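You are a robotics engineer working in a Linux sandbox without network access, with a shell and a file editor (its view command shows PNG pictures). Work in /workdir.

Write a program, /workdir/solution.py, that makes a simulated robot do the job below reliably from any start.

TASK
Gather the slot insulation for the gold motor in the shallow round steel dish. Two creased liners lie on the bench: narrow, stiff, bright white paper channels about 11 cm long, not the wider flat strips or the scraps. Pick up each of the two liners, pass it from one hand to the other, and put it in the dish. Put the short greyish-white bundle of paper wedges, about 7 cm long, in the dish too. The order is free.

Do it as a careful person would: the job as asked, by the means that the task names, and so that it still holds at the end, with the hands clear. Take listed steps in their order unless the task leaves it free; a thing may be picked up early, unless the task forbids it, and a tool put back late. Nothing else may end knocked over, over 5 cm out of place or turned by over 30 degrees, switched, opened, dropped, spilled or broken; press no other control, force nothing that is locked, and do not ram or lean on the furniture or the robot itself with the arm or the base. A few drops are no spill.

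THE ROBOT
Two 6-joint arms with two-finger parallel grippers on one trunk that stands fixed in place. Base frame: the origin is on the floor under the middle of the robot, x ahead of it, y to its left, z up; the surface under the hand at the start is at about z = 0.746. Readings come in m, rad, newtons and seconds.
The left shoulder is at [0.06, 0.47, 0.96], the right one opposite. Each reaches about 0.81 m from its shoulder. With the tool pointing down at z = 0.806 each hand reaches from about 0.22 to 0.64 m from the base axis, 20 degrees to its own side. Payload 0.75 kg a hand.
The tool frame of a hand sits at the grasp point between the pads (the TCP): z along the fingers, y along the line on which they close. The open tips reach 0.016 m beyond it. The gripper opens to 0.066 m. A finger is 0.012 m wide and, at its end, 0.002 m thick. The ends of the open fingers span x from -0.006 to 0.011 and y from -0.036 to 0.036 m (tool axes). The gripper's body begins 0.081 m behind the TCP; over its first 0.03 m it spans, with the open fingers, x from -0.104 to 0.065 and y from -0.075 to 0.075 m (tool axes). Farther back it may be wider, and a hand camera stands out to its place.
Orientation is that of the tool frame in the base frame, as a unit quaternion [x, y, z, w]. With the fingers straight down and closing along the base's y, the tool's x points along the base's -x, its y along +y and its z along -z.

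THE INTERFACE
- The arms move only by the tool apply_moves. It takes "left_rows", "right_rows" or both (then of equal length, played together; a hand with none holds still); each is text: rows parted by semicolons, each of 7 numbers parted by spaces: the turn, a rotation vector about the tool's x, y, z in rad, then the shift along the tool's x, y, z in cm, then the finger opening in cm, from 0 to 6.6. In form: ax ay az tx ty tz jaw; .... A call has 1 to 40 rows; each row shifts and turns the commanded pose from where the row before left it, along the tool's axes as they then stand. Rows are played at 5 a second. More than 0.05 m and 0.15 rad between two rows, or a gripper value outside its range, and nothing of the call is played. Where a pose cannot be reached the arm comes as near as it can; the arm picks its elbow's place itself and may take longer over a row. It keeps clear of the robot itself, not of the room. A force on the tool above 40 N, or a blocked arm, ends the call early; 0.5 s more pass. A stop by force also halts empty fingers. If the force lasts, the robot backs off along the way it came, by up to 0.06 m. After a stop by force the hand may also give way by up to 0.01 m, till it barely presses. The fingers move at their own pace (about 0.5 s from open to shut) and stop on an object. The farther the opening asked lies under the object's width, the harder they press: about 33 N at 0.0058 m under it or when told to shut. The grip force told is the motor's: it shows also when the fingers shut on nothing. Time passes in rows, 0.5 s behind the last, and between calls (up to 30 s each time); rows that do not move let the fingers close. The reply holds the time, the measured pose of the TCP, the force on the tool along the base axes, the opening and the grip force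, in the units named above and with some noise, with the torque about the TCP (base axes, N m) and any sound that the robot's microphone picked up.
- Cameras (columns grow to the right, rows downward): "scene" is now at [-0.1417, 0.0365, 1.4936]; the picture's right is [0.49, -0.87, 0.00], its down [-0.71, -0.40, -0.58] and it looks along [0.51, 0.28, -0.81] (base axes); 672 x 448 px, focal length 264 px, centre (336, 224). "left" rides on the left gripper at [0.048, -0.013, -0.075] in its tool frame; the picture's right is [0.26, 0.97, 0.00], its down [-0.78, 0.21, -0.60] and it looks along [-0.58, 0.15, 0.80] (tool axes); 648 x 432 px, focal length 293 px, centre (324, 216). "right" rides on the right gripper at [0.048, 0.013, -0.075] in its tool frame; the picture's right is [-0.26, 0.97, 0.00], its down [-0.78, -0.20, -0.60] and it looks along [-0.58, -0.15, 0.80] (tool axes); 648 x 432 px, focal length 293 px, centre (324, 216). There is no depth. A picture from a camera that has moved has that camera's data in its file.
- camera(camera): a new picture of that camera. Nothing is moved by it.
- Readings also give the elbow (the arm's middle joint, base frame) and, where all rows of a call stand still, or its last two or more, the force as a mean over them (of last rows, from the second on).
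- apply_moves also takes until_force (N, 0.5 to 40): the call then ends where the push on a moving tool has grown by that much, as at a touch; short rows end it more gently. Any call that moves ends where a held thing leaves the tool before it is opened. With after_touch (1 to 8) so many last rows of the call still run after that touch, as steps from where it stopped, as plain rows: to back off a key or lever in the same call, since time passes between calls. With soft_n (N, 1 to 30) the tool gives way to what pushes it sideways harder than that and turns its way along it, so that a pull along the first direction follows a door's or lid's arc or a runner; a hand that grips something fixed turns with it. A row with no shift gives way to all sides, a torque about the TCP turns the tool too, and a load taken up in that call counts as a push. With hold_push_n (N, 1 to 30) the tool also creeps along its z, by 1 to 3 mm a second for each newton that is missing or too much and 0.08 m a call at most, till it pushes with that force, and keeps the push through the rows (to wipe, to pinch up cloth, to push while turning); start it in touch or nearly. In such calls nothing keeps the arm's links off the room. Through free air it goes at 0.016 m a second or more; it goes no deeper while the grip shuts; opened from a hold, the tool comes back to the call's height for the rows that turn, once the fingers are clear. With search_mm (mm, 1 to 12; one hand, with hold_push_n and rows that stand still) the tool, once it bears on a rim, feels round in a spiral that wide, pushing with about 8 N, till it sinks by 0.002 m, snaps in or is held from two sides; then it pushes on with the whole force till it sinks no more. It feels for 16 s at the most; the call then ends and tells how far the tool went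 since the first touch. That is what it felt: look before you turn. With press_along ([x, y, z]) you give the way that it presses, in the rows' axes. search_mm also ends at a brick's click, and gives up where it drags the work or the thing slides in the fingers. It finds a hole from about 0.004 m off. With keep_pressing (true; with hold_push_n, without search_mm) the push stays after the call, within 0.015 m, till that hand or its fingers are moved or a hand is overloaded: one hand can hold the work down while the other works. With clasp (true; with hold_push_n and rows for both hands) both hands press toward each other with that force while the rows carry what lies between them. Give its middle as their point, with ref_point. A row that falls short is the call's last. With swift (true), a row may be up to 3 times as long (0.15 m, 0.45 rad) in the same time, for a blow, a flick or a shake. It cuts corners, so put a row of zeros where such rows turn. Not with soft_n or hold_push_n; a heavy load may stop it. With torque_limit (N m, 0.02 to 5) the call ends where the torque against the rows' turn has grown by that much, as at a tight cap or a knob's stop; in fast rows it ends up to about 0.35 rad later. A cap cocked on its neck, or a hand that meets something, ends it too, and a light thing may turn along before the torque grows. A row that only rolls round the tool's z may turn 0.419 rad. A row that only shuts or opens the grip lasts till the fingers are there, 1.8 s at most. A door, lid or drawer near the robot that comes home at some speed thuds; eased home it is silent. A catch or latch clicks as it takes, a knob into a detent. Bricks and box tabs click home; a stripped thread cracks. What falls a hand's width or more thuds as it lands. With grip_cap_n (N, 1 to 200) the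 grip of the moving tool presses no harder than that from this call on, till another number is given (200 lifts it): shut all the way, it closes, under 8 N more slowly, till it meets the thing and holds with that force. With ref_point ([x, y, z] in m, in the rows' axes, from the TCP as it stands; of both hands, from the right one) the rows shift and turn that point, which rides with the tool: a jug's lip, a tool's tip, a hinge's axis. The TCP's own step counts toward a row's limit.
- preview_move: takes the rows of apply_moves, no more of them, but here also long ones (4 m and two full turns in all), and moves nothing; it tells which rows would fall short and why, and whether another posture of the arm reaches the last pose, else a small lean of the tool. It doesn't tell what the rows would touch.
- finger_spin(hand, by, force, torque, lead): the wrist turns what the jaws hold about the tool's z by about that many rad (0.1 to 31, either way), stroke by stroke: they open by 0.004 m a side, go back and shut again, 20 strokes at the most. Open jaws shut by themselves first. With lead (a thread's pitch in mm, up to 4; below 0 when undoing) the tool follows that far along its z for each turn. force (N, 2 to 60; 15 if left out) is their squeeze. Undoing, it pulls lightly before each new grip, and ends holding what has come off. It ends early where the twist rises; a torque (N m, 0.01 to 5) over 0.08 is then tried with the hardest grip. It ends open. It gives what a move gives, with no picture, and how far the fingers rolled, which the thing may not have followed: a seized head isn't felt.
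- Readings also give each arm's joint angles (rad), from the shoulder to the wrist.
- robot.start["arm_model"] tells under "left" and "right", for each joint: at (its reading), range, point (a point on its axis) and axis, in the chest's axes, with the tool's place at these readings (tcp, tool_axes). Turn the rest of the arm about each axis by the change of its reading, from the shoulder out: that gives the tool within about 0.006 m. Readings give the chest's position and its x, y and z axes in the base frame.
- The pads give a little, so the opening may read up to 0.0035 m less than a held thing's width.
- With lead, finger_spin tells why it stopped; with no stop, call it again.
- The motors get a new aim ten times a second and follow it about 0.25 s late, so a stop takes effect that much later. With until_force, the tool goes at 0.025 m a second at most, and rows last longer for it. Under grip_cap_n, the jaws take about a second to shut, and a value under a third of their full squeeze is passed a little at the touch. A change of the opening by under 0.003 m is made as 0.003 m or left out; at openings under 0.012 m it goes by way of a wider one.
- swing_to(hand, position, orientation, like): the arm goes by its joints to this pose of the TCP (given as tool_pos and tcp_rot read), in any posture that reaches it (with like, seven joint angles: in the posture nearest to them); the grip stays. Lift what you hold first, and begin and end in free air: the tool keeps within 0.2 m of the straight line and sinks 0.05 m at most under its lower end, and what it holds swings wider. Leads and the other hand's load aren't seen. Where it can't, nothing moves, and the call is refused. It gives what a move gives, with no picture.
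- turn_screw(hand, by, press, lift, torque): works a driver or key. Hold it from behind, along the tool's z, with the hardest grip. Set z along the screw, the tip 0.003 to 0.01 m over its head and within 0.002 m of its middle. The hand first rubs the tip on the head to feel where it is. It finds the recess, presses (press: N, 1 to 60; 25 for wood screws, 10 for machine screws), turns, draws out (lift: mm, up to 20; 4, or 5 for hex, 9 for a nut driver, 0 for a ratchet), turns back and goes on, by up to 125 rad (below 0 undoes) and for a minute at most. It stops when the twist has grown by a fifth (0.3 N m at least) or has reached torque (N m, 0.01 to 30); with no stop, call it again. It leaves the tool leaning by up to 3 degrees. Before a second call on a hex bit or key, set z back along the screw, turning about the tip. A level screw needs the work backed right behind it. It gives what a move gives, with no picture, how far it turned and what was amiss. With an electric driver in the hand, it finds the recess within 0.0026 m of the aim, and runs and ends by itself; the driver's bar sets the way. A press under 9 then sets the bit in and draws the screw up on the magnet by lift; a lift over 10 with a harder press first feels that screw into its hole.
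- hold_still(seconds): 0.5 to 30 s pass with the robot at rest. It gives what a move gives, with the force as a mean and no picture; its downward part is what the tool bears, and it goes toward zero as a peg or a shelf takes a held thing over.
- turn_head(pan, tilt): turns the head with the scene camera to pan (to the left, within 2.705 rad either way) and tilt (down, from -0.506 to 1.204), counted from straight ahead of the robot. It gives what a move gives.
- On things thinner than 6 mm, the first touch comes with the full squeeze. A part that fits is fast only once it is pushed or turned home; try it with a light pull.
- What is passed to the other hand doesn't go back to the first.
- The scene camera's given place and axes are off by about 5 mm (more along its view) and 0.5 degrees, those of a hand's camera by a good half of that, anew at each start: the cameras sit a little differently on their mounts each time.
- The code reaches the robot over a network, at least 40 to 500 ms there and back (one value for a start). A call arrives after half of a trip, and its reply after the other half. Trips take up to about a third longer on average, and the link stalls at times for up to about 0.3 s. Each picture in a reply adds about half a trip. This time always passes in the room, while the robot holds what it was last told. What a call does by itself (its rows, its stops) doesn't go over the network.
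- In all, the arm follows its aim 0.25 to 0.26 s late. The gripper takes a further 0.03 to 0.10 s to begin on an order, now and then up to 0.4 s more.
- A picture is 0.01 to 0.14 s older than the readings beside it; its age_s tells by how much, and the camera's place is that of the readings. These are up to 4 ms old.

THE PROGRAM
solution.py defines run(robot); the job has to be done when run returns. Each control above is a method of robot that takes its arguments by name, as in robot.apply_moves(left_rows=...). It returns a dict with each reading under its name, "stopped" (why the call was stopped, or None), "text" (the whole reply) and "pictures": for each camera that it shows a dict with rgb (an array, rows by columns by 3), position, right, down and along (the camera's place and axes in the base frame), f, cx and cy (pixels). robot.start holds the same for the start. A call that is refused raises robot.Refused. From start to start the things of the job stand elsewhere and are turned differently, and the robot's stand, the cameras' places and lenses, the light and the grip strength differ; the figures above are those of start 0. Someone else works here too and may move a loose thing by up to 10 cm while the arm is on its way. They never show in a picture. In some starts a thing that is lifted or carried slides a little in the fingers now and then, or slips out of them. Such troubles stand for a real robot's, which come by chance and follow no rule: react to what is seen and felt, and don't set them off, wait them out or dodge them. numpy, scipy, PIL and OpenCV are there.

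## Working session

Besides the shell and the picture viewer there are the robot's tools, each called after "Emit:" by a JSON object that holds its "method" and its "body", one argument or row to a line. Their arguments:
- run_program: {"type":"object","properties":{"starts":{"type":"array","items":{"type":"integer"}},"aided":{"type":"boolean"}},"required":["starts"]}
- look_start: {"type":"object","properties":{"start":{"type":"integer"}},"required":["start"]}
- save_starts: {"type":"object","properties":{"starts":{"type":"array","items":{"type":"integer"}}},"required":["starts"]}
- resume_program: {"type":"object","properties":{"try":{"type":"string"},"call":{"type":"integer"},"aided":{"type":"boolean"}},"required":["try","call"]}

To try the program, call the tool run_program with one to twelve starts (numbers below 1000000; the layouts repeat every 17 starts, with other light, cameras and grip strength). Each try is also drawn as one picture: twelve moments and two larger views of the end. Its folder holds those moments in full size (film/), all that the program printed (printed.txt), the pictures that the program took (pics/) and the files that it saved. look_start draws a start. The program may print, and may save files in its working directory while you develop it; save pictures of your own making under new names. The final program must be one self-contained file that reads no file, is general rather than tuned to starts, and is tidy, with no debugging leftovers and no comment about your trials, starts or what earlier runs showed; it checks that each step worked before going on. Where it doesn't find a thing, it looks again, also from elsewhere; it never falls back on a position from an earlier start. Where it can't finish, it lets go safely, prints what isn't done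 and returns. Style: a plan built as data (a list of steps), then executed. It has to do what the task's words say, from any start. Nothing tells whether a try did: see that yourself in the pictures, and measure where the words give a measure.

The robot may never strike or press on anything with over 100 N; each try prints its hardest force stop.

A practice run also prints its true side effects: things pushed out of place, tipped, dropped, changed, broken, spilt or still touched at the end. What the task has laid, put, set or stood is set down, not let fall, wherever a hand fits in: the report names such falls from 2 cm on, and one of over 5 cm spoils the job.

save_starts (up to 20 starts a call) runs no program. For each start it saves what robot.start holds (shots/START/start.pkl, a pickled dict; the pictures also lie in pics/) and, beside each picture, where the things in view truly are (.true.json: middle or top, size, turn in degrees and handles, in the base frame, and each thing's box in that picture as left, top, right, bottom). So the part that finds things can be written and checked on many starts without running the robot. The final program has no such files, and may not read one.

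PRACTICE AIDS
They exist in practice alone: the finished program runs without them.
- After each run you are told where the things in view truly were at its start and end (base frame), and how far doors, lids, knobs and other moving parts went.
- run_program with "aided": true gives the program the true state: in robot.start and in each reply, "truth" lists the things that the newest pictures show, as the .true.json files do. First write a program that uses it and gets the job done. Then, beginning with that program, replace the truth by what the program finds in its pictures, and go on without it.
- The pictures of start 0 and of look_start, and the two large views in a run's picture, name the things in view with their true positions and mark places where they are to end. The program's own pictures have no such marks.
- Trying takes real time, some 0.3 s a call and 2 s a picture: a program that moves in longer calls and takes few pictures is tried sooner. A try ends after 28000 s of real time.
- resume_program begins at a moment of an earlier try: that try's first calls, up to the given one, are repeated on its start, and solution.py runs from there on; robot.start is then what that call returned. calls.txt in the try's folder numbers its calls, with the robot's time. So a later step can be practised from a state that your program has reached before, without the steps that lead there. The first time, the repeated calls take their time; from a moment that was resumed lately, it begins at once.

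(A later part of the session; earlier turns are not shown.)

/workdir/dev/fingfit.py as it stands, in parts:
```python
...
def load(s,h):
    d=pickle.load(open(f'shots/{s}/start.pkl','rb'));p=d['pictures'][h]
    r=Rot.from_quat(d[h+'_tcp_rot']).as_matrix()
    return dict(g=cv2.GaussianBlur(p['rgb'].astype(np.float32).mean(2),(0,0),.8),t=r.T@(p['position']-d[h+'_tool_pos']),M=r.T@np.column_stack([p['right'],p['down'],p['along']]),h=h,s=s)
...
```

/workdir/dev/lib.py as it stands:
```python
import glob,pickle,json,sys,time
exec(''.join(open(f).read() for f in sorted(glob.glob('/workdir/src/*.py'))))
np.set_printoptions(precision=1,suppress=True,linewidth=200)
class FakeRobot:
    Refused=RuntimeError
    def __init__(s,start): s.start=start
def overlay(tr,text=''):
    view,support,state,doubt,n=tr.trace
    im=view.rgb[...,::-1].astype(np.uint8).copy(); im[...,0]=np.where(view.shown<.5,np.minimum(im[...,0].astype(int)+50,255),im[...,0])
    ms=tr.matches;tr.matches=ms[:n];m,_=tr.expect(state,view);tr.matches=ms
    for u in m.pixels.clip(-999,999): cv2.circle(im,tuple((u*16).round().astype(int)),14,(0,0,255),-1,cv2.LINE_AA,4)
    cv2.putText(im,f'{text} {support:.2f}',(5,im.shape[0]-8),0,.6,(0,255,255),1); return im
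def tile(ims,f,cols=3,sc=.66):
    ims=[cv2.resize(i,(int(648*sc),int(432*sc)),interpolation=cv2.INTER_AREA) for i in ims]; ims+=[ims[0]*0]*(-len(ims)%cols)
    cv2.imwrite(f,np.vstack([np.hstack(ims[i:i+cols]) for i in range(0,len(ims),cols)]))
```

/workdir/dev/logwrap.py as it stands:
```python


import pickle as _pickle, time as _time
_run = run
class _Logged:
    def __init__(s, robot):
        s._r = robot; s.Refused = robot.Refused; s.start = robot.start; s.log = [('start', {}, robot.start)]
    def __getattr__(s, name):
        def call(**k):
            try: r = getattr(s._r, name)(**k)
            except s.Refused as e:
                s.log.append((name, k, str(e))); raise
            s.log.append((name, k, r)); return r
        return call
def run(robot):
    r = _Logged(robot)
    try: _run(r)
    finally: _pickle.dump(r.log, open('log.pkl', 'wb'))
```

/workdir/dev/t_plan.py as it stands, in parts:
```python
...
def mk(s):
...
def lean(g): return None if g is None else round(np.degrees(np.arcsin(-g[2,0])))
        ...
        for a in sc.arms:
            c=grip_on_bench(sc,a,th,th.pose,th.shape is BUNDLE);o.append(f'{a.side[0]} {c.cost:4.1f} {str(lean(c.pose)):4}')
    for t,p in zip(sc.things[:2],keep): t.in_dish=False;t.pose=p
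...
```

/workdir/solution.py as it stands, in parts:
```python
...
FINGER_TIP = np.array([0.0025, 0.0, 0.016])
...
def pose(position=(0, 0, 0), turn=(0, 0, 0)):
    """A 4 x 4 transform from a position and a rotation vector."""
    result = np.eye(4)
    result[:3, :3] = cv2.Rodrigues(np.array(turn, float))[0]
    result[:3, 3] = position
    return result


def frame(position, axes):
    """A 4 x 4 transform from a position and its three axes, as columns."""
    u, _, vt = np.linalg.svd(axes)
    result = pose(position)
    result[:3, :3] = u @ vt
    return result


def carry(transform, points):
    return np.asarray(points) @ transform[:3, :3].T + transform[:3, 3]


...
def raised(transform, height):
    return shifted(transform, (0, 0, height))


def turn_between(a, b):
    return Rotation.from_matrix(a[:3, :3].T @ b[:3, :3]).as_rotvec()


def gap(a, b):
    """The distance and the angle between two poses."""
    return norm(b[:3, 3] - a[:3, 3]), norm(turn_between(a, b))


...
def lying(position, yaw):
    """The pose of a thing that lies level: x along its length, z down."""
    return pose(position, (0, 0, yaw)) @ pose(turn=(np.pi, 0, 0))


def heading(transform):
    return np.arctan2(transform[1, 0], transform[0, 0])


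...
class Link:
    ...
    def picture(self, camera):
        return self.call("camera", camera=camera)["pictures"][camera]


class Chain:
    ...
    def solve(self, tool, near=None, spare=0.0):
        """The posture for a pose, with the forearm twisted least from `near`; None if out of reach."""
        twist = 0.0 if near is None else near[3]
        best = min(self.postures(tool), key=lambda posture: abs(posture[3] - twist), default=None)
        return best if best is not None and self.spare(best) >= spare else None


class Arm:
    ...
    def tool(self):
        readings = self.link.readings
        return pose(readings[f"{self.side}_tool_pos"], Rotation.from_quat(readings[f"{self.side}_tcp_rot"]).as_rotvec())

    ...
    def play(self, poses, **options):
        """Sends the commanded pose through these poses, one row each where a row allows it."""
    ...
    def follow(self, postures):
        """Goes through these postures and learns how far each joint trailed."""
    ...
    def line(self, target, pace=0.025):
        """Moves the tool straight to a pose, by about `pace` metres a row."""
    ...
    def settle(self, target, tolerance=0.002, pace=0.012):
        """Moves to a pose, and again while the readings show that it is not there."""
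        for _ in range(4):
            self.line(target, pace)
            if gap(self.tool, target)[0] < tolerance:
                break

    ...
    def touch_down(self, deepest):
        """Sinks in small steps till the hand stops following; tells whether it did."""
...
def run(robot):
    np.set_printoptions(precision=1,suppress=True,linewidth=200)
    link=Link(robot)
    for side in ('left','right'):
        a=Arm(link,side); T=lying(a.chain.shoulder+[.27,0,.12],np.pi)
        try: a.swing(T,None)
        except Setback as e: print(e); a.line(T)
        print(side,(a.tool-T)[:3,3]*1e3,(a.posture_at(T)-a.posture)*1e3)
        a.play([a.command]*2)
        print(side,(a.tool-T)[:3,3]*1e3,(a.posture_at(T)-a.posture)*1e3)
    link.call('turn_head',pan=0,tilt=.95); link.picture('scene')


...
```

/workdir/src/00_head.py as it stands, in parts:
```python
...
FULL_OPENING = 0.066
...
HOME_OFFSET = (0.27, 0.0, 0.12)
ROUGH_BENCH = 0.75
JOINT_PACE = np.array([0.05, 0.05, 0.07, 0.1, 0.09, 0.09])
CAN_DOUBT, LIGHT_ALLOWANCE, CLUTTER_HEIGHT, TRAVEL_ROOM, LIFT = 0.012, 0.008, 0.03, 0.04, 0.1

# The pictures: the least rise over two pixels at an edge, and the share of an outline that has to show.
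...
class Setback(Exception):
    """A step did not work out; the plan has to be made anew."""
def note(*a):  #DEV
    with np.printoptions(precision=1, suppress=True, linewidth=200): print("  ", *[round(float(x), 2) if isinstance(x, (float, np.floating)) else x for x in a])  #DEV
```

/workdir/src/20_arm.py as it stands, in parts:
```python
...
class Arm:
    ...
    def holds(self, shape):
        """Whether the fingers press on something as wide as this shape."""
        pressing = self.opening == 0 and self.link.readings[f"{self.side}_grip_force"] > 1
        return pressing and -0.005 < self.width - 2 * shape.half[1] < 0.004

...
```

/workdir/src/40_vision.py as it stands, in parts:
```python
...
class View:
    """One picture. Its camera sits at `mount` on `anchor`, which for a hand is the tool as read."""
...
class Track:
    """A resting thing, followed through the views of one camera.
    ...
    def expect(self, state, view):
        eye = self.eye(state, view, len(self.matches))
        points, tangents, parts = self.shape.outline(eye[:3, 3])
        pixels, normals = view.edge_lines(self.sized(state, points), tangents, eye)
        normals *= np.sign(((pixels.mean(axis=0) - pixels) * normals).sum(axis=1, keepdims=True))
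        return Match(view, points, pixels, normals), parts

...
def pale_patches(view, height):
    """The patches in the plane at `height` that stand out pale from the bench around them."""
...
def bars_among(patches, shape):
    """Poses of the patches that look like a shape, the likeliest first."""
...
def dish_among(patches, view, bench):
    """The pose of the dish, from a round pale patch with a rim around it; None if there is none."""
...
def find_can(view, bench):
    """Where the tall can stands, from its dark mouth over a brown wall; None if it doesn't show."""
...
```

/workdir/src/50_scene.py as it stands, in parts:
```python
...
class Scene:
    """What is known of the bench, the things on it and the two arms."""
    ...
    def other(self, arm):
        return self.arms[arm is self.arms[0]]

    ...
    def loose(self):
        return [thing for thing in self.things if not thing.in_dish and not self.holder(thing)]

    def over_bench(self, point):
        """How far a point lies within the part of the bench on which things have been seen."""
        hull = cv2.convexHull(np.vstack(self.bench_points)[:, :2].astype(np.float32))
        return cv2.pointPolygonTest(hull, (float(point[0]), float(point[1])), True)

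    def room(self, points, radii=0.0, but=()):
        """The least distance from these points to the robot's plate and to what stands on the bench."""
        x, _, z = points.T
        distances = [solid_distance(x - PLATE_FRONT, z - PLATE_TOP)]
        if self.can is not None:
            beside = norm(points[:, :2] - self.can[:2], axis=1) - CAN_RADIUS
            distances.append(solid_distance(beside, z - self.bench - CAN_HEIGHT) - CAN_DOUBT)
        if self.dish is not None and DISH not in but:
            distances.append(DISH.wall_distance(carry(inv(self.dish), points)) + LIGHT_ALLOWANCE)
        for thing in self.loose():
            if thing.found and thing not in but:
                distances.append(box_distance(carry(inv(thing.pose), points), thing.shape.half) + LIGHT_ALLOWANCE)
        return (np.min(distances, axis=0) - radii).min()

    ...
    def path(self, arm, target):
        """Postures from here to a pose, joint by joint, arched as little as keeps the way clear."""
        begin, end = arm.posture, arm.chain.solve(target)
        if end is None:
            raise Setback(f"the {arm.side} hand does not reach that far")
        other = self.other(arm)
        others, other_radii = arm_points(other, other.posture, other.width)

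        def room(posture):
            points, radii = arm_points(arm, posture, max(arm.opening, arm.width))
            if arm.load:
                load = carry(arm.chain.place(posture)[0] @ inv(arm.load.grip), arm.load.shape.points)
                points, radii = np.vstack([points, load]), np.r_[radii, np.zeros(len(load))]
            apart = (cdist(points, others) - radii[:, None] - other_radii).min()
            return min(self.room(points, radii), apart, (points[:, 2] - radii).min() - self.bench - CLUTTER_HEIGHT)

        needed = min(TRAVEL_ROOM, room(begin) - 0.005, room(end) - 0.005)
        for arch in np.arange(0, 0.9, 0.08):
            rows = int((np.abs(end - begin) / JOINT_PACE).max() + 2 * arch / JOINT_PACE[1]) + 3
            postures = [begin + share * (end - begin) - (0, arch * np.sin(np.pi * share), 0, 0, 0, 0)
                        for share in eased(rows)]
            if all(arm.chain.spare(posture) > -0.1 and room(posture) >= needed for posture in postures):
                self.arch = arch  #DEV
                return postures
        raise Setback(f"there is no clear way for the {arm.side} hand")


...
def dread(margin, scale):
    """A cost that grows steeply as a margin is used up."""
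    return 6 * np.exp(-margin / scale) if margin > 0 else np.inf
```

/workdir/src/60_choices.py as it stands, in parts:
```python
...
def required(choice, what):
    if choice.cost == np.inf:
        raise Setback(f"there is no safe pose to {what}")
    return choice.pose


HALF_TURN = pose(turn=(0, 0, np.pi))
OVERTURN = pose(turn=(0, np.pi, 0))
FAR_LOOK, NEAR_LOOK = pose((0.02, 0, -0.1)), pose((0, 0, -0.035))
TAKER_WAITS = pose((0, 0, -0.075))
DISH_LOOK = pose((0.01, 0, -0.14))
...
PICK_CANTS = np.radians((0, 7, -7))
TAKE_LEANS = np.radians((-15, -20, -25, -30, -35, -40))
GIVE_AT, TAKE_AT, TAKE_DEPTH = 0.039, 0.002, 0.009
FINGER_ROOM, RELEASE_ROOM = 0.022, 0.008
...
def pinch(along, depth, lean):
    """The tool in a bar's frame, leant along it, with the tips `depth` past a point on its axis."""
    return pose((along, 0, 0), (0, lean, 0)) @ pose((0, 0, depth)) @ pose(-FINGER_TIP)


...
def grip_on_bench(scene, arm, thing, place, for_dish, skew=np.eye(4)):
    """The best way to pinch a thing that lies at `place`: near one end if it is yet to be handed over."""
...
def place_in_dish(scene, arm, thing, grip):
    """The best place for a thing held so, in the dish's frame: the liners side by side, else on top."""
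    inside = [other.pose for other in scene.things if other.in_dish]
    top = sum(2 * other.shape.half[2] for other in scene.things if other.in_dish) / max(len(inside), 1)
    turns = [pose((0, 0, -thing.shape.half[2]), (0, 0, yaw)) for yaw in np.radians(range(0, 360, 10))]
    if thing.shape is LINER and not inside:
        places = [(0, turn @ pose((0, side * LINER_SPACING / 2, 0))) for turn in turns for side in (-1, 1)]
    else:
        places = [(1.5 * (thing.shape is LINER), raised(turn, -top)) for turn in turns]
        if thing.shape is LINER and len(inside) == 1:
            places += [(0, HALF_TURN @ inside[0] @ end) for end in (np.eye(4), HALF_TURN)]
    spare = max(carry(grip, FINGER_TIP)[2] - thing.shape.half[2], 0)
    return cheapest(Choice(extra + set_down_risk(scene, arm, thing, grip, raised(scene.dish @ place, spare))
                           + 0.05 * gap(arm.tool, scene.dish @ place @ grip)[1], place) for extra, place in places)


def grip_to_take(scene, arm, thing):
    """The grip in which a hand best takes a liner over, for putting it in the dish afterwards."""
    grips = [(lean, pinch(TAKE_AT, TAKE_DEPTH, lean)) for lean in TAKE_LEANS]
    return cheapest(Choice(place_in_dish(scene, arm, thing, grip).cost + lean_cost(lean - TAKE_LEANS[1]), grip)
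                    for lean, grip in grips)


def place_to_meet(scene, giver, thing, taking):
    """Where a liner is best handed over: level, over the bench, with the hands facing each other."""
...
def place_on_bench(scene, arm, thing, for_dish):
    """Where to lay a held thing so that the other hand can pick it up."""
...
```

```bash
cd /workdir && python3 - <<'E'
s=open('src/60_choices.py').read()
s=s.replace("(-15, -20, -25, -30, -35, -40)","(-15, -20, -24, -28, -32)")
s=s.replace('''    spare = max(carry''','''    places += [(extra + 1.5, place @ pose(turn=(0, -0.1, 0))) for extra, place in places]
    spare = max(carry''')
open('src/60_choices.py','w').write(s)
E
cat > src/70_steps.py <<'E'
# ---------------------------------------------------------------- finding the things

def head_view(scene, pan, tilt):
    scene.link.call("turn_head", pan=pan, tilt=tilt)
    return View(scene.link.picture("scene"))


def views_of_bench(scene):
    """Views from ever more places: the head's first, then the hands'."""
    yield head_view(scene, 0.0, 0.95)
    for arm in scene.arms:
        if arm.load:
            yield arm.view()
            go_home(scene, arm)
    for pan in (-0.45, 0.45):
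        yield head_view(scene, pan, 1.05)
    for arm in scene.arms:
        inward = -np.sign(arm.chain.shoulder[1])
        for ahead, across, yaw in () if arm.load else ((0.25, 0.3, np.pi), (0.28, 0.36, -inward)):
            travel(scene, arm, lying(arm.chain.shoulder + (ahead, inward * across, 0.04), yaw))
            view = arm.view()
            go_home(scene, arm)
            yield view


def assign(scene, shape, places):
    """Gives the places seen to the things of a shape that are sought, each as near as can be to where it was."""
    taken = scene.mistaken + [thing.pose for thing in scene.loose() if thing.found]
    places = [place for place in places if all(gap(place, other)[0] > 0.03 for other in taken)
              and gap(place, scene.dish)[0] > DISH.rim_radius and gap(place, scene.dish)[0] < WORK_RADIUS]
    sought = [thing for thing in scene.loose() if thing.shape is shape and not thing.found]
    pairs = [(0.02 * rank + (0.0 if thing.pose is None else gap(thing.pose, place)[0]), rank, thing)
             for rank, place in enumerate(places) for thing in sought]
    used = set()
    for cost, rank, thing in sorted(pairs, key=lambda pair: pair[0]):
        if cost < FARTHEST_MOVE and rank not in used and not thing.found:
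            thing.pose, thing.found = places[rank], True
            scene.bench_points.append(carry(thing.pose, shape.points))
            used.add(rank)


def survey(scene):
    """Finds the dish, the can and whatever is still to be gathered."""
    for thing in scene.loose():
        thing.found = False
    dish = None
    for index, view in enumerate(views_of_bench(scene)):
        if index == 0 and not any(arm.load for arm in scene.arms):
            can = find_can(view, scene.bench)
            scene.can = scene.can if can is None else can
        patches = pale_patches(view, scene.bench + 0.006)
        dish = dish_among(patches, view, scene.bench) if dish is None else dish
        if dish is not None:
            scene.dish = lying(dish[:3, 3], 0)
            scene.bench_points.append(dish[:3, 3])
            for shape in LINER, BUNDLE:
                assign(scene, shape, bars_among(patches, shape))
            note("survey", index, "dish", scene.dish[:3, 3] * 1e3, "can", scene.can * 1e3, *[t.pose[:2, 3] * 1e3 if t.found else None for t in scene.loose()])  #DEV
            if all(thing.found for thing in scene.loose()) or any(arm.load for arm in scene.arms):
                return
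    if dish is None:
        raise Setback("the dish was not found")


# ---------------------------------------------------------------- the steps

def travel(scene, arm, target):
    arm.follow(scene.path(arm, target))
    note("travel", arm.side, "arch", scene.arch, "off", (arm.tool - target)[:3, 3] * 1e3, np.degrees(arm.posture))  #DEV


def go_home(scene, arm):
    if not arm.load:
        arm.opening = FULL_OPENING
    if gap(arm.tool, arm.home)[0] > 0.03:
        travel(scene, arm, arm.home)
        arm.swing(arm.home)


def aim(track, relative):
    """The reading at which the true tool stands at `relative` on a tracked thing."""
    return track.pose @ relative @ inv(track.skew)


def look(arm, track):
    """Adds a view to a track, and insists that the thing is where it was."""
    reach, swing = (0.012, 0.04) if track.matches else (0.045, 0.2)
    view = arm.view()
    seen = track.add(view, reach, swing * (track.shape is not DISH))
    debug(track, arm, seen)  #DEV
    if not seen:
        raise Setback(f"the {track.shape.name} is not where the {arm.side} hand looked for it")
    return view


def close_on(arm, thing, grip):
    """Shuts the fingers on a thing. They centre it and square it to themselves."""
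    arm.grip(0.0)
    note("closed", arm.side, arm.width * 1e3, arm.link.readings[f"{arm.side}_grip_force"])  #DEV
    if not arm.holds(thing.shape):
        raise Setback(f"the {arm.side} hand missed the {thing.shape.name}")
    across = np.array([0, np.sign(grip[1, 1]), 0])
    ahead = grip[:3, 2] * (1, 0, 1)
    arm.load, thing.grip = thing, frame(grip[:3, 3] * (1, 0, 1), np.column_stack([np.cross(across, ahead), across, ahead]))
    if across[1] < 0:
        thing.grip = HALF_TURN @ thing.grip


def check_hold(arm):
    """Makes sure that the load is still there, and sees how it lies in the fingers."""
    thing = arm.load
    if not arm.holds(thing.shape):
        raise Setback(f"the {thing.shape.name} has left the {arm.side} hand")
    view = arm.view()
    view.anchor = np.eye(4)
    track = Track(thing.shape, inv(thing.grip), (0.008, 0.001, 0.003), (0.04, 0.08, 0.02), skew_doubt=0.003)
    seen = track.add(view, 0.02)
    debug(track, arm, seen)  #DEV
    if seen:
        thing.grip = inv(track.pose)


def pick_up(scene, arm, thing, for_dish):
    """Hovers over a thing, homes in on it by the hand's camera, touches the bench, grips and lifts."""
    grip = required(grip_on_bench(scene, arm, thing, thing.pose, for_dish), f"pick up the {thing.shape.name}")
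    travel(scene, arm, thing.pose @ grip @ FAR_LOOK)
    track = Track(thing.shape, thing.pose, (0.02, 0.02, 0.012), (0.03, 0.025, 0.1))
    look(arm, track)
    arm.opening = 2 * thing.shape.half[1] + FINGER_ROOM
    arm.settle(aim(track, grip @ NEAR_LOOK), tolerance=0.006)
    look(arm, track)
    clear = 2 * thing.shape.half[2] + 0.005
    arm.settle(raised(aim(track, grip), clear))
    look(arm, track)
    arm.settle(raised(aim(track, grip), 0.007))
    if not arm.touch_down(0.025):
        raise Setback(f"the {arm.side} hand felt no bench under the {thing.shape.name}")
    note("touch", (arm.tool - aim(track, grip))[:3, 3] * 1e3)  #DEV
    look(arm, track)
    close_on(arm, thing, inv(track.pose) @ arm.tool @ track.skew)
    arm.line(raised(arm.tool, LIFT), pace=0.015)
    check_hold(arm)


def hand_over(scene, taker, thing):
    """The giver holds a liner out; the taker homes in on its middle and grips; the giver lets go."""
    giver = scene.other(taker)
    grip = required(grip_to_take(scene, taker, thing), "take the liner over")
    place = required(place_to_meet(scene, giver, thing, grip), "hand the liner over")
    note("meet", place[:3, 3] * 1e3, np.degrees(heading(place)), "lean", np.degrees(np.arcsin(-grip[2, 0])))  #DEV
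    travel(scene, giver, place @ thing.grip)
    check_hold(giver)
    offered = giver.tool @ inv(thing.grip) @ OVERTURN
    travel(scene, taker, offered @ grip @ TAKER_WAITS)
    track = Track(LINER, offered, (0.015,) * 3, (0.07, 0.07, 0.07))
    look(taker, track)
    taker.opening = 2 * LINER.half[1] + FINGER_ROOM
    for stage, tolerance in (NEAR_LOOK, 0.005), (np.eye(4), 0.002):
        taker.settle(aim(track, grip @ stage), tolerance)
        look(taker, track)
    if gap(taker.tool, aim(track, grip))[0] > 0.0015:
        taker.settle(aim(track, grip), tolerance=0.0012)
    note("take", (inv(aim(track, grip)) @ taker.tool)[:3, 3] * 1e3, np.degrees(turn_between(aim(track, grip), taker.tool)))  #DEV
    close_on(taker, thing, inv(track.pose) @ taker.tool @ track.skew)
    giver.load, thing.passed_to = None, taker
    giver.grip(2 * LINER.half[1] + FINGER_ROOM)
    giver.line(giver.tool @ TAKER_WAITS)
    go_home(scene, giver)
    if not taker.holds(LINER):
        raise Setback("the liner was lost in the hand-over")


def release(arm):
    """Opens just enough to let the load go, and lifts the hand clear."""
    arm.load = None
    arm.grip(arm.width + RELEASE_ROOM)
    arm.line(raised(arm.tool, LIFT), pace=0.012)


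def put_in_dish(scene, arm, thing):
    """Homes in on the dish by the hand's camera, lowers the thing till the hand touches, and lets go."""
    what = f"put the {thing.shape.name} in the dish"
    place = required(place_in_dish(scene, arm, thing, thing.grip), what)
    travel(scene, arm, scene.dish @ place @ thing.grip @ DISH_LOOK)
    track = Track(DISH, scene.dish, (0.02, 0.02, 0.012), (0.02, 0.02, 0.001))
    look(arm, track)
    check_hold(arm)
    for height in 0.07, 0.03:
        arm.settle(raised(aim(track, place @ thing.grip), height), tolerance=0.003)
        look(arm, track)
    arm.settle(raised(aim(track, place @ thing.grip), 0.016))
    if not arm.touch_down(0.035):
        raise Setback(f"the {arm.side} hand felt no floor in the dish")
    thing.pose = inv(track.pose) @ arm.tool @ track.skew @ inv(thing.grip)
    note("placed", thing.pose[:3, 3] * 1e3, "wanted", place[:3, 3] * 1e3, np.degrees(arm.posture))  #DEV
    if not arm.holds(thing.shape) or place[2, 3] - thing.pose[2, 3] > 0.016:
        raise Setback(f"the {thing.shape.name} did not get down into the dish")
    thing.in_dish = True
    release(arm)
    arm.view()  #DEV


def lay_nearer(scene, arm, thing, for_dish):
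    """Lays a held thing back on the bench, within the other hand's reach."""
    place = required(place_on_bench(scene, arm, thing, for_dish), f"lay the {thing.shape.name} down")
    note("lay", place[:3, 3] * 1e3, np.degrees(heading(place)))  #DEV
    travel(scene, arm, raised(place @ thing.grip, LIFT))
    arm.settle(raised(place @ thing.grip, 0.03), tolerance=0.004)
    if not arm.touch_down(0.06):
        raise Setback(f"the {arm.side} hand felt no bench under the {thing.shape.name}")
    thing.pose = place
    release(arm)


def withdraw(scene):
    """After a setback: notes what has been dropped, frees empty hands and takes them out of the way."""
    for arm in scene.arms:
        if arm.load and not arm.holds(arm.load.shape):
            arm.load.pose, arm.load = lying((*arm.tool[:2, 3], scene.bench), 0), None
    for arm in sorted(scene.arms, key=lambda arm: bool(arm.load)):
        if not arm.load:
            arm.grip(max(arm.opening, arm.width + RELEASE_ROOM))
        if arm.tool[2, 2] < -0.5:
            arm.play([raised(arm.command, height) for height in np.arange(0, scene.bench + LIFT - arm.tool[2, 3], 0.015)])
        elif not arm.load:
            arm.line(arm.tool @ TAKER_WAITS)
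        arm.swing(arm.command)
        if not arm.load:
            go_home(scene, arm)


E
cat > src/80_plan.py <<'E'
# ---------------------------------------------------------------- the plan

class Step(NamedTuple):
    action: Callable
    arguments: tuple = ()


def ways_to_gather(scene, thing):
    """Each way to get a thing into the dish from where it is now, as its cost and its steps."""
    holder = scene.holder(thing)

    def fetch(arm, for_dish):
        if holder:
            fit = place_in_dish(scene, arm, thing, thing.grip).cost if for_dish else 0.0
            return fit if arm is holder else np.inf, []
        cost = grip_on_bench(scene, arm, thing, thing.pose, for_dish).cost
        return cost, [Step(pick_up, (arm, thing, for_dish))]

    def fetches(arm, for_dish):
        yield fetch(arm, for_dish)
        helper = scene.other(arm)
        cost, steps = fetch(helper, False)
        if for_dish:
            cost += place_in_dish(scene, arm, thing, pinch(0, thing.shape.half[2], TAKE_LEANS[-1])).cost
        yield cost + DETOUR_COST, steps + [Step(lay_nearer, (helper, thing, for_dish)), Step(go_home, (helper,)),
                                           Step(pick_up, (arm, thing, for_dish))]

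    for arm in scene.arms:
        finish = [Step(put_in_dish, (arm, thing)), Step(go_home, (arm,))]
        if thing.shape is BUNDLE or thing.passed_to is arm:
            for cost, steps in fetches(arm, True):
                yield cost, steps + finish
        if thing.shape is LINER:
            extra = grip_to_take(scene, arm, thing).cost + (4 * DETOUR_COST if thing.passed_to else 0.0)
            for cost, steps in fetches(scene.other(arm), False):
                yield cost + extra, steps + [Step(hand_over, (arm, thing))] + finish


def make_plan(scene):
    """The steps for all that can be done now: what is in a hand first, the bundle last."""
    def cost(way):
        return way[0] + RETRY_COST * sum(scene.failures[step] for step in way[1])

    chosen = []
    for thing in scene.things:
        if not thing.in_dish and thing.found:
            best = min(ways_to_gather(scene, thing), key=cost)
            if cost(best) < np.inf:
                chosen.append(((not scene.holder(thing), thing.shape is BUNDLE, cost(best)), best[1]))
    return [step for _, steps in sorted(chosen, key=lambda entry: entry[0]) for step in steps]


def execute(scene, plan):
    """Carries out a plan up to its first setback; tells whether it got through."""
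    for step in plan:
        print(f"{scene.link.readings['time_s']:.0f}s", step.action.__name__, *[getattr(a, "side", None) or scene.things.index(a) for a in step.arguments[:2]])  #DEV
        try:
            step.action(scene, *step.arguments)
        except Setback as setback:
            print(f"Setback in {step.action.__name__}: {setback}")
            scene.failures[step] += 1
            return False
    return True


def get_ready(scene):
    for arm in scene.arms:
        arm.swing(arm.home)


def run(robot):
    scene = Scene(robot)
    smooth = execute(scene, [Step(get_ready)])
    for _ in range(MOST_PLANS):
        if all(thing.in_dish for thing in scene.things):
            break
        smooth = execute(scene, [Step(withdraw)] * (not smooth) + [Step(survey)]) and execute(scene, make_plan(scene))
    if not smooth:
        execute(scene, [Step(withdraw)])
    left = [thing.shape.name for thing in scene.things if not thing.in_dish]
    print(f"Not in the dish: {', '.join(left)}." if left else "Both liners and the wedge bundle are in the dish.")
E
python3 - <<'E'
s=open('/workdir/src/00_head.py').read()
s=s.replace("ROUGH_BENCH = 0.75\n","ROUGH_BENCH = 0.75\nWORK_RADIUS, FARTHEST_MOVE = 0.5, 0.22\nDETOUR_COST, RETRY_COST, MOST_PLANS = 5.0, 1.5, 3\n")
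open('/workdir/src/00_head.py','w').write(s)
E
cat > src/90_dev.py <<'E'
def overlay(tr, text=''):  #DEV
    view, support, state, doubt, n = tr.trace  #DEV
    im = view.rgb[..., ::-1].astype(np.uint8).copy(); im[..., 0] = np.where(view.shown < .5, np.minimum(im[..., 0].astype(int) + 40, 255), im[..., 0])  #DEV
    ms = tr.matches; tr.matches = ms[:n]; m, _ = tr.expect(state, view); tr.matches = ms  #DEV
    for u in m.pixels.clip(-999, 999): cv2.circle(im, tuple((u * 16).round().astype(int)), 18, (0, 0, 255), -1, cv2.LINE_AA, 4)  #DEV
    cv2.putText(im, f'{text} {support:.2f}', (5, im.shape[0] - 8), 0, .8, (0, 255, 255), 2); return im  #DEV
def debug(t, arm, seen):  #DEV
    debug.n = getattr(debug, "n", 0) + 1; view, support, state, doubt, n = t.trace  #DEV
    cv2.imwrite(f"ov{debug.n:03}.jpg", overlay(t, f"{debug.n} {arm.side}"))  #DEV
    note(f"#{debug.n}", t.shape.name[:5], "ok" if seen else "NO", support, "d", state[:3] * 1e3, "r", np.degrees(state[3:6]), "skew", np.degrees(state[6:9]), "sz", state[9:11] * 100, "play", state[-3:] * 1e3)  #DEV
E
cat > dev/build.sh <<'E'
#!/bin/bash
cd /workdir; cat src/*.py dev/logwrap.py > solution.py; python3 -m py_compile solution.py
E
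chmod +x dev/build.sh; dev/build.sh
cat > dev/t_plan2.py <<'E'
from t_plan import *
def setarm(a,T):
    R=a.link.readings;R[a.side+'_tool_pos']=T[:3,3];R[a.side+'_tcp_rot']=Rotation.from_matrix(T[:3,:3]).as_quat();p=a.chain.solve(T);R[a.side+'_joint angles']=[0]*5+[p[4],0];R[a.side+'_grip_width']=a.opening;return p
def go(sc,a,T):
    try: n=len(sc.path(a,T));r=f'{sc.arch:.2f}/{n}'
    except Setback as e: r='FAIL'
    setarm(a,T);return r
for s in map(int,sys.argv[1:]) if sys.argv[1:] else range(17):
    sc=mk(s);t0=time.time();o=[]
    for st in make_plan(sc):
        a=st.arguments[0];n=st.action.__name__
        if n=='go_home': a.opening=.066;o.append('home '+go(sc,a,a.home));continue
        th=st.arguments[1]
        if n=='pick_up':
            c=grip_on_bench(sc,a,th,th.pose,st.arguments[2]);g=c.pose;o.append(f'\n   pick {a.side[0]} {c.cost:.1f} lean {lean(g)} '+go(sc,a,th.pose@g@FAR_LOOK));a.opening=.02;setarm(a,raised(th.pose@g,.1));a.load=th;th.grip=g if g[1,1]>0 else HALF_TURN@g
        if n=='hand_over':
            gv=sc.other(a);g=grip_to_take(sc,a,th).pose;c=place_to_meet(sc,gv,th,g);P=c.pose
            o.append(f'meet {c.cost:.1f} {(P[:3,3]*1e3).round()} {np.degrees(heading(P)):.0f} '+go(sc,gv,P@th.grip)+' '+go(sc,a,P@OVERTURN@g@TAKER_WAITS));a.opening=.015;setarm(a,P@OVERTURN@g);gv.load=None;a.load=th;th.grip=g;gv.opening=.066;setarm(gv,gv.tool@TAKER_WAITS);o.append(go(sc,gv,gv.home))
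        if n=='put_in_dish':
            c=place_in_dish(sc,a,th,th.grip);o.append(f'put {a.side[0]} {c.cost:.1f} z{c.pose[2,3]*1e3:.0f} '+go(sc,a,sc.dish@c.pose@th.grip@DISH_LOOK));setarm(a,raised(sc.dish@c.pose@th.grip,.1));th.in_dish=True;th.pose=c.pose;a.load=None
        if n=='lay_nearer':
            c=place_on_bench(sc,a,th,st.arguments[2]);o.append(f'LAY {c.cost:.1f} {(c.pose[:2,3]*1e3).round()} {np.degrees(heading(c.pose)):.0f} '+go(sc,a,raised(c.pose@th.grip,.1)));th.pose=c.pose;a.load=None
    print(s,round(time.time()-t0),'s',*o)
E
python3 dev/t_plan2.py
```

```text
Still running in the background as job /tmp/bash_jobs.1000/048d5790897b (pid 1822).
```

```bash
cat /tmp/bash_jobs.1000/048d5790897b/stdout /tmp/bash_jobs.1000/048d5790897b/stderr; kill -- -$(cat /tmp/bash_jobs.1000/048d5790897b/pid)
```

```text
(no output)
```

```bash
cd /workdir && cat > src/60_choices.py <<'E'
# ---------------------------------------------------------------- choosing poses

SAME_WAY, HALF_TURN, OVERTURN = np.eye(4), pose(turn=(0, 0, np.pi)), pose(turn=(0, np.pi, 0))
FAR_LOOK, NEAR_LOOK = pose((0.02, 0, -0.1)), pose((0, 0, -0.035))
TAKER_WAITS, DISH_LOOK = pose((0.012, 0, -0.075)), pose((0.01, 0, -0.14))
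PICK_LEANS = np.radians((0, 8, -8, 16, -16, 23, -23, 30, -30, -36))
PICK_CANTS = np.radians((0, 7, -7))
TAKE_LEANS = np.radians((-15, -20, -24, -28, -32))
USUAL_LEAN = np.radians(-20)
GIVE_AT, TAKE_AT, TAKE_DEPTH = 0.039, 0.002, 0.009
FINGER_ROOM, RELEASE_ROOM = 0.022, 0.008
LINER_SPACING = 0.024


class Choice(NamedTuple):
    cost: float = np.inf
    pose: np.ndarray = None


def cheapest(options, further_cost):
    """The best of some pairs of cost and pose, working out further costs only where they may matter."""
    best = Choice()
    for cost, option in sorted(options, key=lambda entry: entry[0]):
        if cost >= best.cost:
            break
        cost += further_cost(option)
        if cost < best.cost:
            best = Choice(cost, option)
    return best


def required(choice, what):
    if choice.pose is None:
        raise Setback(f"there is no safe pose to {what}")
    return choice.pose


def pinch(along, depth, lean):
    """The tool in a bar's frame, leant along it, with the tips `depth` past a point on its axis."""
    return pose((along, 0, 0), (0, lean, 0)) @ pose((0, 0, depth)) @ pose(-FINGER_TIP)


def pinch_on_bench(shape, lean, for_dish):
    """The pinch whose tips touch the bench: in the middle, or near one end of a liner yet to be passed."""
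    along = GIVE_AT if shape is LINER and not for_dish else 0.0
    return pinch(along, shape.half[2] / np.cos(lean) - 0.005 * abs(np.tan(lean)), lean)


def lean_cost(lean):
    return (lean / 0.55) ** 2


def grip_on_bench(scene, arm, thing, for_dish):
    """The best grip in which a hand can pick a thing up."""
    width, options = 2 * thing.shape.half[1], []
    for lean in PICK_LEANS:
        square = pinch_on_bench(thing.shape, lean, for_dish)
        cost = lean_cost(lean) + (place_in_dish(scene, arm, thing, square).cost if for_dish else 0.0)
        options += [(cost + 8 * abs(cant), end @ pose(turn=(cant, 0, 0)) @ square)
                    for end in (SAME_WAY, HALF_TURN) for cant in PICK_CANTS]

    def risk(grip):
        tool = thing.pose @ grip
        return 0.1 * gap(arm.home, tool)[1] + max(scene.risk(arm, tool, width + FINGER_ROOM, but=thing),
                                                  scene.risk(arm, tool @ FAR_LOOK, FULL_OPENING),
                                                  scene.risk(arm, raised(tool, LIFT), width))

    return cheapest(options, risk)


def set_down_risk(scene, arm, thing, tool):
    opening = 2 * thing.shape.half[1] + RELEASE_ROOM
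    return max(scene.risk(arm, raised(tool, height), opening, but=thing) for height in (0, LIFT))


def place_in_dish(scene, arm, thing, grip):
    """The best place for a thing held so, in the dish's frame: the liners side by side, else on top."""
    inside = [other for other in scene.things if other.in_dish]
    top = min((other.pose[2, 3] - other.shape.half[2] for other in inside), default=0.0)
    turns = [pose((0, 0, top - thing.shape.half[2]), (0, 0, yaw)) for yaw in np.radians(range(0, 360, 10))]
    if thing.shape is LINER and not inside:
        options = [(0.0, turn @ pose((0, side * LINER_SPACING / 2, 0))) for turn in turns for side in (-1, 1)]
    elif thing.shape is LINER and [other.shape for other in inside] == [LINER]:
        options = [(1.5, turn) for turn in turns] + [(0.0, HALF_TURN @ inside[0].pose @ end) for end in (SAME_WAY, HALF_TURN)]
    else:
        options = [(0.0, turn) for turn in turns]
    options += [(cost + 1.5, place @ pose(turn=(0, -0.1, 0))) for cost, place in options]
    overhang = max(carry(grip, FINGER_TIP)[2] - thing.shape.half[2], 0)

    def risk(place):
        tool = raised(scene.dish @ place @ grip, overhang)
        return 0.05 * gap(arm.home, tool)[1] + set_down_risk(scene, arm, thing, tool)

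    return cheapest(options, risk)


def grip_to_take(scene, arm, thing):
    """The grip in which a hand best takes a liner over, for putting it in the dish afterwards."""
    options = [(lean_cost(lean - USUAL_LEAN), pinch(TAKE_AT, TAKE_DEPTH, lean)) for lean in TAKE_LEANS]
    return cheapest(options, lambda grip: place_in_dish(scene, arm, thing, grip).cost)


def wrist_cost(arm, tool):
    """Small corrections need large turns of a wrist that is nearly straight."""
    posture = arm.chain.solve(tool)
    return np.inf if posture is None else dread(abs(posture[4]), 0.2) + 0.2 * posture[3] ** 2


def place_to_meet(scene, giver, thing, taking):
    """Where a liner is best handed over: level, over the bench, with the hands facing each other."""
    hands = [(giver, thing.grip), (scene.other(giver), OVERTURN @ taking)]
    across, options = pose(turn=(np.copysign(np.pi / 2, giver.chain.shoulder[1]), 0, 0)), []
    for x, y, height in product(np.arange(0.26, 0.45, 0.04), np.arange(-0.2, 0.21, 0.05), (0.14, 0.18, 0.22, 0.26)):
        cost = 3 * height + 15 * max(0.03 - scene.over_bench((x, y)), 0)
        cost += 10 * max(0.18 - norm(scene.dish[:2, 3] - (x, y)), 0)
        for yaw in np.radians(range(-45, 46, 15)):
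            place = pose((x, y, scene.bench + height), (0, 0, yaw)) @ across
            options.append((cost + sum(wrist_cost(arm, place @ grip) for arm, grip in hands), place))

    def risk(place):
        return sum(max(scene.risk(arm, raised(place @ grip @ back, -0.015), FULL_OPENING)
                       for back in (SAME_WAY, TAKER_WAITS)) for arm, grip in hands)

    return cheapest(options, risk)


def place_on_bench(scene, arm, thing):
    """Where to lay a held thing so that the other hand can pick it up."""
    usual, options = pinch_on_bench(thing.shape, USUAL_LEAN, False), []
    for x, y in product(np.arange(0.24, 0.6, 0.025), np.arange(-0.4, 0.4, 0.025)):
        within = scene.over_bench((x, y))
        for yaw in np.radians(range(0, 360, 15)) if within > -0.005 else ():
            place = lying((x, y, scene.bench + thing.shape.half[2]), yaw)
            options.append((dread(scene.room(carry(place, thing.shape.points)), 0.02) + 10 * max(0.03 - within, 0), place))

    def risk(place):
        return set_down_risk(scene, arm, thing, place @ thing.grip) + min(
            set_down_risk(scene, scene.other(arm), thing, place @ end @ usual) for end in (SAME_WAY, HALF_TURN))

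    return cheapest(options, risk)


E
python3 - <<'E'
s=open('src/50_scene.py').read()
s=s.replace("but=()","but=None").replace(" and DISH not in but","").replace("thing not in but","thing is not but")
open('src/50_scene.py','w').write(s)
s=open('src/70_steps.py').read()
s=s.replace("thing, thing.pose, for_dish)","thing, for_dish)").replace("def lay_nearer(scene, arm, thing, for_dish)","def lay_nearer(scene, arm, thing)").replace("place_on_bench(scene, arm, thing, for_dish)","place_on_bench(scene, arm, thing)")
s=s.replace('''    thing.pose = inv(track.pose) @ arm.tool @ track.skew @ inv(thing.grip)
    note("placed", thing.pose[:3, 3]''','''    reached = inv(track.pose) @ arm.tool @ track.skew @ inv(thing.grip)
    note("placed", reached[:3, 3]''').replace("place[2, 3] - thing.pose[2, 3] >","place[2, 3] - reached[2, 3] >").replace("    thing.in_dish = True\n","    thing.pose, thing.in_dish = place, True\n")
s=s.replace("giver.line(giver.tool @ TAKER_WAITS)","giver.line(giver.tool @ TAKER_WAITS)")
open('src/70_steps.py','w').write(s)
s=open('src/80_plan.py').read()
s=s.replace("thing, thing.pose, for_dish)","thing, for_dish)").replace("(helper, thing, for_dish))","(helper, thing))")
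open('src/80_plan.py','w').write(s)
s=open('dev/t_plan2.py').read()
s=s.replace("th,th.pose,st.arg","th,st.arg").replace("place_on_bench(sc,a,th,st.arguments[2])","place_on_bench(sc,a,th)").replace("'s',*o)","'s',*o,flush=True)")
open('dev/t_plan2.py','w').write(s)
E
sed -i 's/th,th.pose,th.shape/th,th.shape/' dev/t_plan.py; dev/build.sh; timeout 400 python3 dev/t_plan2.py
```

```text
0 8 s 
   pick r 1.9 lean 0 0.00/23 meet 1.1 [300. -50. 926.] -15 0.08/30 0.00/34 0.32/46 put l 0.9 z-4 0.00/23 home 0.00/21 
   pick l 0.2 lean 0 0.00/24 LAY 0.5 [315.  50.] 90 0.00/30 home 0.00/22 
   pick r 0.8 lean -8 0.08/26 meet 1.3 [300.  -0. 966.] -15 0.00/27 0.00/34 0.24/44 put l 0.9 z-4 0.00/23 home 0.00/21 
   pick r 0.7 lean 8 0.24/37 LAY 0.7 [315. -25.] 90 0.00/56 home 0.08/34 
   pick l 1.5 lean -16 0.00/22 put l 0.6 z-14 0.00/10 home 0.00/22
1 3 s 
   pick l 0.5 lean 0 0.00/19 meet 1.2 [340.  -0. 962.] 15 0.00/27 0.08/37 0.00/34 put r 2.5 z-4 0.00/26 home 0.00/26 
   pick l 2.0 lean 0 0.00/26 meet 1.1 [340.  -0. 962.] 15 0.00/30 0.08/37 0.00/34 put r 2.6 z-4 0.00/27 home 0.00/25 
   pick r 2.6 lean -30 0.00/22 put r 1.5 z-14 0.00/17 home 0.00/24
2 7 s 
   pick r 0.2 lean 0 0.00/21 meet 1.1 [380.  -0. 937.] -15 0.00/31 0.00/34 0.24/43 put l 2.0 z-4 0.00/24 home 0.00/25 
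   pick l 0.2 lean 0 0.00/19 LAY 0.7 [365.  50.] 75 0.00/29 home 0.00/20 
   pick r 0.8 lean -16 0.00/22 meet 1.4 [380.  -0. 937.] -15 0.00/27 0.00/34 FAIL put l 2.1 z-4 0.00/24 home 0.00/26 
   pick r 0.9 lean 16 0.16/34 LAY 0.8 [365.   0.] 90 0.00/55 home 0.00/29 
   pick l 2.6 lean -30 0.00/18 put l 1.2 z-14 0.00/12 home 0.00/24
3 7 s 
   pick r 1.3 lean -16 0.00/28 meet 1.5 [340.  50. 977.] -15 0.00/28 0.00/35 0.32/47 put l 0.8 z-4 0.00/24 home 0.00/21 
   pick l 0.1 lean 0 0.00/13 LAY 0.6 [340.  50.] 75 0.00/12 home 0.00/21 
   pick r 0.7 lean -16 0.00/23 meet 1.5 [340.  50. 977.] -15 0.00/25 0.00/35 0.32/47 put l 0.9 z-4 0.00/25 home 0.00/21 
   pick r 0.8 lean 8 0.24/37 LAY 0.9 [340.   0.] 90 0.00/56 home 0.00/31 
   pick l 1.3 lean -16 0.00/21 put l 0.6 z-14 0.00/12 home 0.00/22
4 4 s 
   pick r 0.9 lean -16 0.00/26 meet 1.4 [260.  -0. 961.] -30 0.00/29 0.00/35 0.08/38 put l 1.7 z-4 0.00/24 home 0.00/24 
   pick l 2.6 lean 0 0.00/21 meet 1.1 [300.  50. 921.] 15 0.00/26 0.16/41 0.00/34 put r 2.7 z-11 0.00/23 home 0.08/26 
   pick r 2.0 lean -30 0.00/22 put r 0.9 z-22 0.00/18 home 0.08/26
5 2 s 
   pick l 1.3 lean -8 0.00/25 meet 1.3 [380. -50. 980.] 15 0.00/29 0.00/34 0.00/33 put r 4.4 z-4 0.00/28 home 0.00/28 
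   pick l 2.0 lean -30 0.00/28 meet 1.6 [380. -50. 980.] 30 0.00/23 0.00/35 0.00/34 put r 4.6 z-11 0.00/26 home 0.00/28 
   pick r 3.7 lean -36 0.00/17 put r 2.0 z-22 0.00/12 home 0.00/26
6 5 s 
   pick r 1.7 lean -16 0.00/28 meet 1.5 [340.  50. 975.] -15 0.00/29 0.00/35 0.00/34 put l 1.3 z-4 0.00/25 home 0.00/24 
   pick l 0.1 lean 0 0.00/21 LAY 0.6 [340.  50.] 75 0.00/18 home 0.00/21 
   pick r 0.7 lean -16 0.00/23 meet 1.5 [340.  50. 975.] -15 0.00/25 0.00/35 0.00/34 put l 1.4 z-4 0.00/25 home 0.00/24 
   pick r 1.0 lean 16 0.00/28 LAY 0.9 [340.  25.] 90 0.00/56 home 0.00/30 
   pick l 1.7 lean -23 0.00/19 put l 0.8 z-14 0.00/12 home 0.00/23
7 5 s 
   pick l 2.9 lean -8 0.00/28 meet 1.9 [ 300. -100.  961.] 45 0.00/36 0.00/19 0.00/30 put r 0.5 z-4 0.00/20 home 0.00/16 
   pick r 1.5 lean 30 0.00/16 LAY 1.0 [ 290. -100.] 90 0.00/23 home 0.00/24 
   pick l 1.2 lean -16 0.00/24 meet 1.7 [ 300. -100.  921.] 45 0.00/24 0.00/21 0.00/33 put r 0.5 z-4 0.08/23 home 0.00/17 
   pick r 2.7 lean -8 0.00/19 put r 0.3 z-14 0.00/17 home 0.00/17
8 2 s 
   pick l 0.1 lean 0 0.00/22 meet 1.2 [380.  50. 972.] 15 0.00/26 0.08/35 0.00/34 put r 3.1 z-4 0.00/28 home 0.16/33 
   pick l 0.4 lean -8 0.00/24 meet 1.3 [380.  50. 972.] 30 0.00/28 0.00/34 0.00/34 put r 3.4 z-4 0.00/31 home 0.24/37 
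   pick r 3.5 lean -30 0.00/20 put r 2.0 z-14 0.00/15 home 0.16/32
9 3 s 
   pick l 0.1 lean 0 0.00/15 meet 1.3 [260.  -0. 966.] 15 0.00/25 0.16/41 0.00/34 put r 1.3 z-4 0.00/24 home 0.16/30 
   pick r 0.7 lean -8 0.00/22 meet 1.3 [260.  -0. 966.] -15 0.00/28 0.00/34 0.16/41 put l 2.1 z-11 0.00/22 home 0.00/21 
   pick r 1.7 lean -23 0.00/22 put r 0.8 z-22 0.00/15 home 0.08/26
10 2 s 
   pick l 0.2 lean 0 0.00/17 meet 1.1 [380.  -0. 923.] 15 0.00/26 0.16/41 0.00/34 put r 3.4 z-4 0.00/22 home 0.08/30 
   pick l 0.9 lean -16 0.00/26 meet 1.3 [380.  -0. 923.] 30 0.00/26 0.40/51 0.00/34 put r 3.7 z-11 0.00/26 home 0.08/29 
   pick r 3.0 lean -30 0.00/22 put r 1.9 z-22 0.00/18 home 0.08/29
11 2 s 
   pick l 0.3 lean -8 0.00/23 meet 1.2 [380.  -0. 933.] 15 0.00/26 0.08/37 0.00/34 put r 2.9 z-4 0.00/22 home 0.16/33 
   pick l 1.1 lean -16 0.00/22 meet 1.3 [380.  -0. 933.] 30 0.00/28 0.08/38 0.00/34 put r 3.2 z-4 0.00/24 home 0.08/30 
   pick r 3.1 lean -30 0.00/18 put r 1.9 z-14 0.00/16 home 0.08/29
12 3 s 
   pick l 0.4 lean 0 0.00/23 meet 1.2 [300.  -0. 962.] 15 0.00/26 0.00/34 0.00/34 put r 1.8 z-4 0.00/23 home 0.08/28 
   pick l 1.4 lean -16 0.00/23 meet 1.4 [300.  -0. 962.] 15 0.00/28 0.00/34 0.00/35 put r 1.9 z-4 0.00/23 home 0.08/28 
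   pick r 2.4 lean -23 0.00/18 put r 1.4 z-14 0.00/11 home 0.08/28
13 3 s 
   pick r 0.7 lean -8 0.00/21 meet 1.9 [340.  -0. 934.] -15 0.00/28 0.00/35 0.24/44 put l 1.1 z-4 0.00/25 home 0.00/23 
   pick l 0.2 lean 0 0.00/14 meet 1.6 [380. -50. 974.] 15 0.00/24 0.16/40 0.00/32 put r 3.4 z-11 0.00/24 home 0.16/32 
   pick r 2.8 lean -30 0.00/22 put r 1.6 z-22 0.00/15 home 0.08/29
14 3 s 
   pick r 1.1 lean -8 0.00/23 meet 1.2 [340.  -0. 967.] -15 0.00/29 0.00/34 0.08/37 put l 2.3 z-4 0.00/23 home 0.00/26 
   pick r 3.4 lean -30 0.00/28 meet 1.5 [ 260.   50. 1007.] -30 0.00/24 0.00/35 0.00/33 put l 2.5 z-4 0.00/23 home 0.00/25 
   pick r 6.0 lean -36 0.00/23 put r 4.2 z-14 0.00/20 home 0.08/31
15 3 s 
   pick l 0.1 lean 0 0.00/17 meet 1.7 [340.  -0. 960.] 15 0.00/25 0.08/37 0.00/34 put r 2.4 z-4 0.00/23 home 0.08/29 
   pick r 0.5 lean -8 0.00/18 meet 1.7 [340.  -0. 960.] -15 0.00/26 0.00/34 0.08/37 put l 3.0 z-11 0.00/25 home 0.00/24 
   pick r 2.4 lean -30 0.00/20 put r 1.2 z-22 0.00/16 home 0.08/27
16 3 s 
   pick r 1.3 lean -8 0.00/23 meet 1.6 [ 300.  100. 1003.] -15 0.00/26 0.00/35 0.00/31 put l 1.1 z-4 0.00/25 home 0.00/23 
   pick l 0.2 lean 0 0.00/15 meet 1.4 [ 300.  100. 1003.] 15 0.00/26 0.00/30 0.00/35 put r 3.2 z-11 0.00/23 home 0.08/28 
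   pick r 2.7 lean -30 0.00/21 put r 1.3 z-22 0.00/14 home 0.00/24
```

```bash
cd /workdir && sed -i 's/arch \* np.sin(np.pi \* share)/2 * arch * np.sqrt(share * (1 - share))/' src/50_scene.py && dev/build.sh && timeout 400 python3 dev/t_plan2.py 2 10
```

```text
2 7 s 
   pick r 0.2 lean 0 0.00/21 meet 1.1 [380.  -0. 937.] -15 0.00/31 0.00/34 0.16/40 put l 2.0 z-4 0.00/24 home 0.00/25 
   pick l 0.2 lean 0 0.00/19 LAY 0.7 [365.  50.] 75 0.00/29 home 0.00/20 
   pick r 0.8 lean -16 0.00/22 meet 1.4 [380.  -0. 937.] -15 0.00/27 0.00/34 0.32/48 put l 2.1 z-4 0.00/24 home 0.00/26 
   pick r 0.9 lean 16 0.08/31 LAY 0.8 [365.   0.] 90 0.00/55 home 0.00/29 
   pick l 2.6 lean -30 0.00/18 put l 1.2 z-14 0.00/12 home 0.00/24
10 2 s 
   pick l 0.2 lean 0 0.00/17 meet 1.1 [380.  -0. 923.] 15 0.00/26 0.16/41 0.00/34 put r 3.4 z-4 0.00/22 home 0.08/30 
   pick l 0.9 lean -16 0.00/26 meet 1.3 [380.  -0. 923.] 30 0.00/26 0.16/41 0.00/34 put r 3.7 z-11 0.00/26 home 0.08/29 
   pick r 3.0 lean -30 0.00/22 put r 1.9 z-22 0.00/18 home 0.08/29
```

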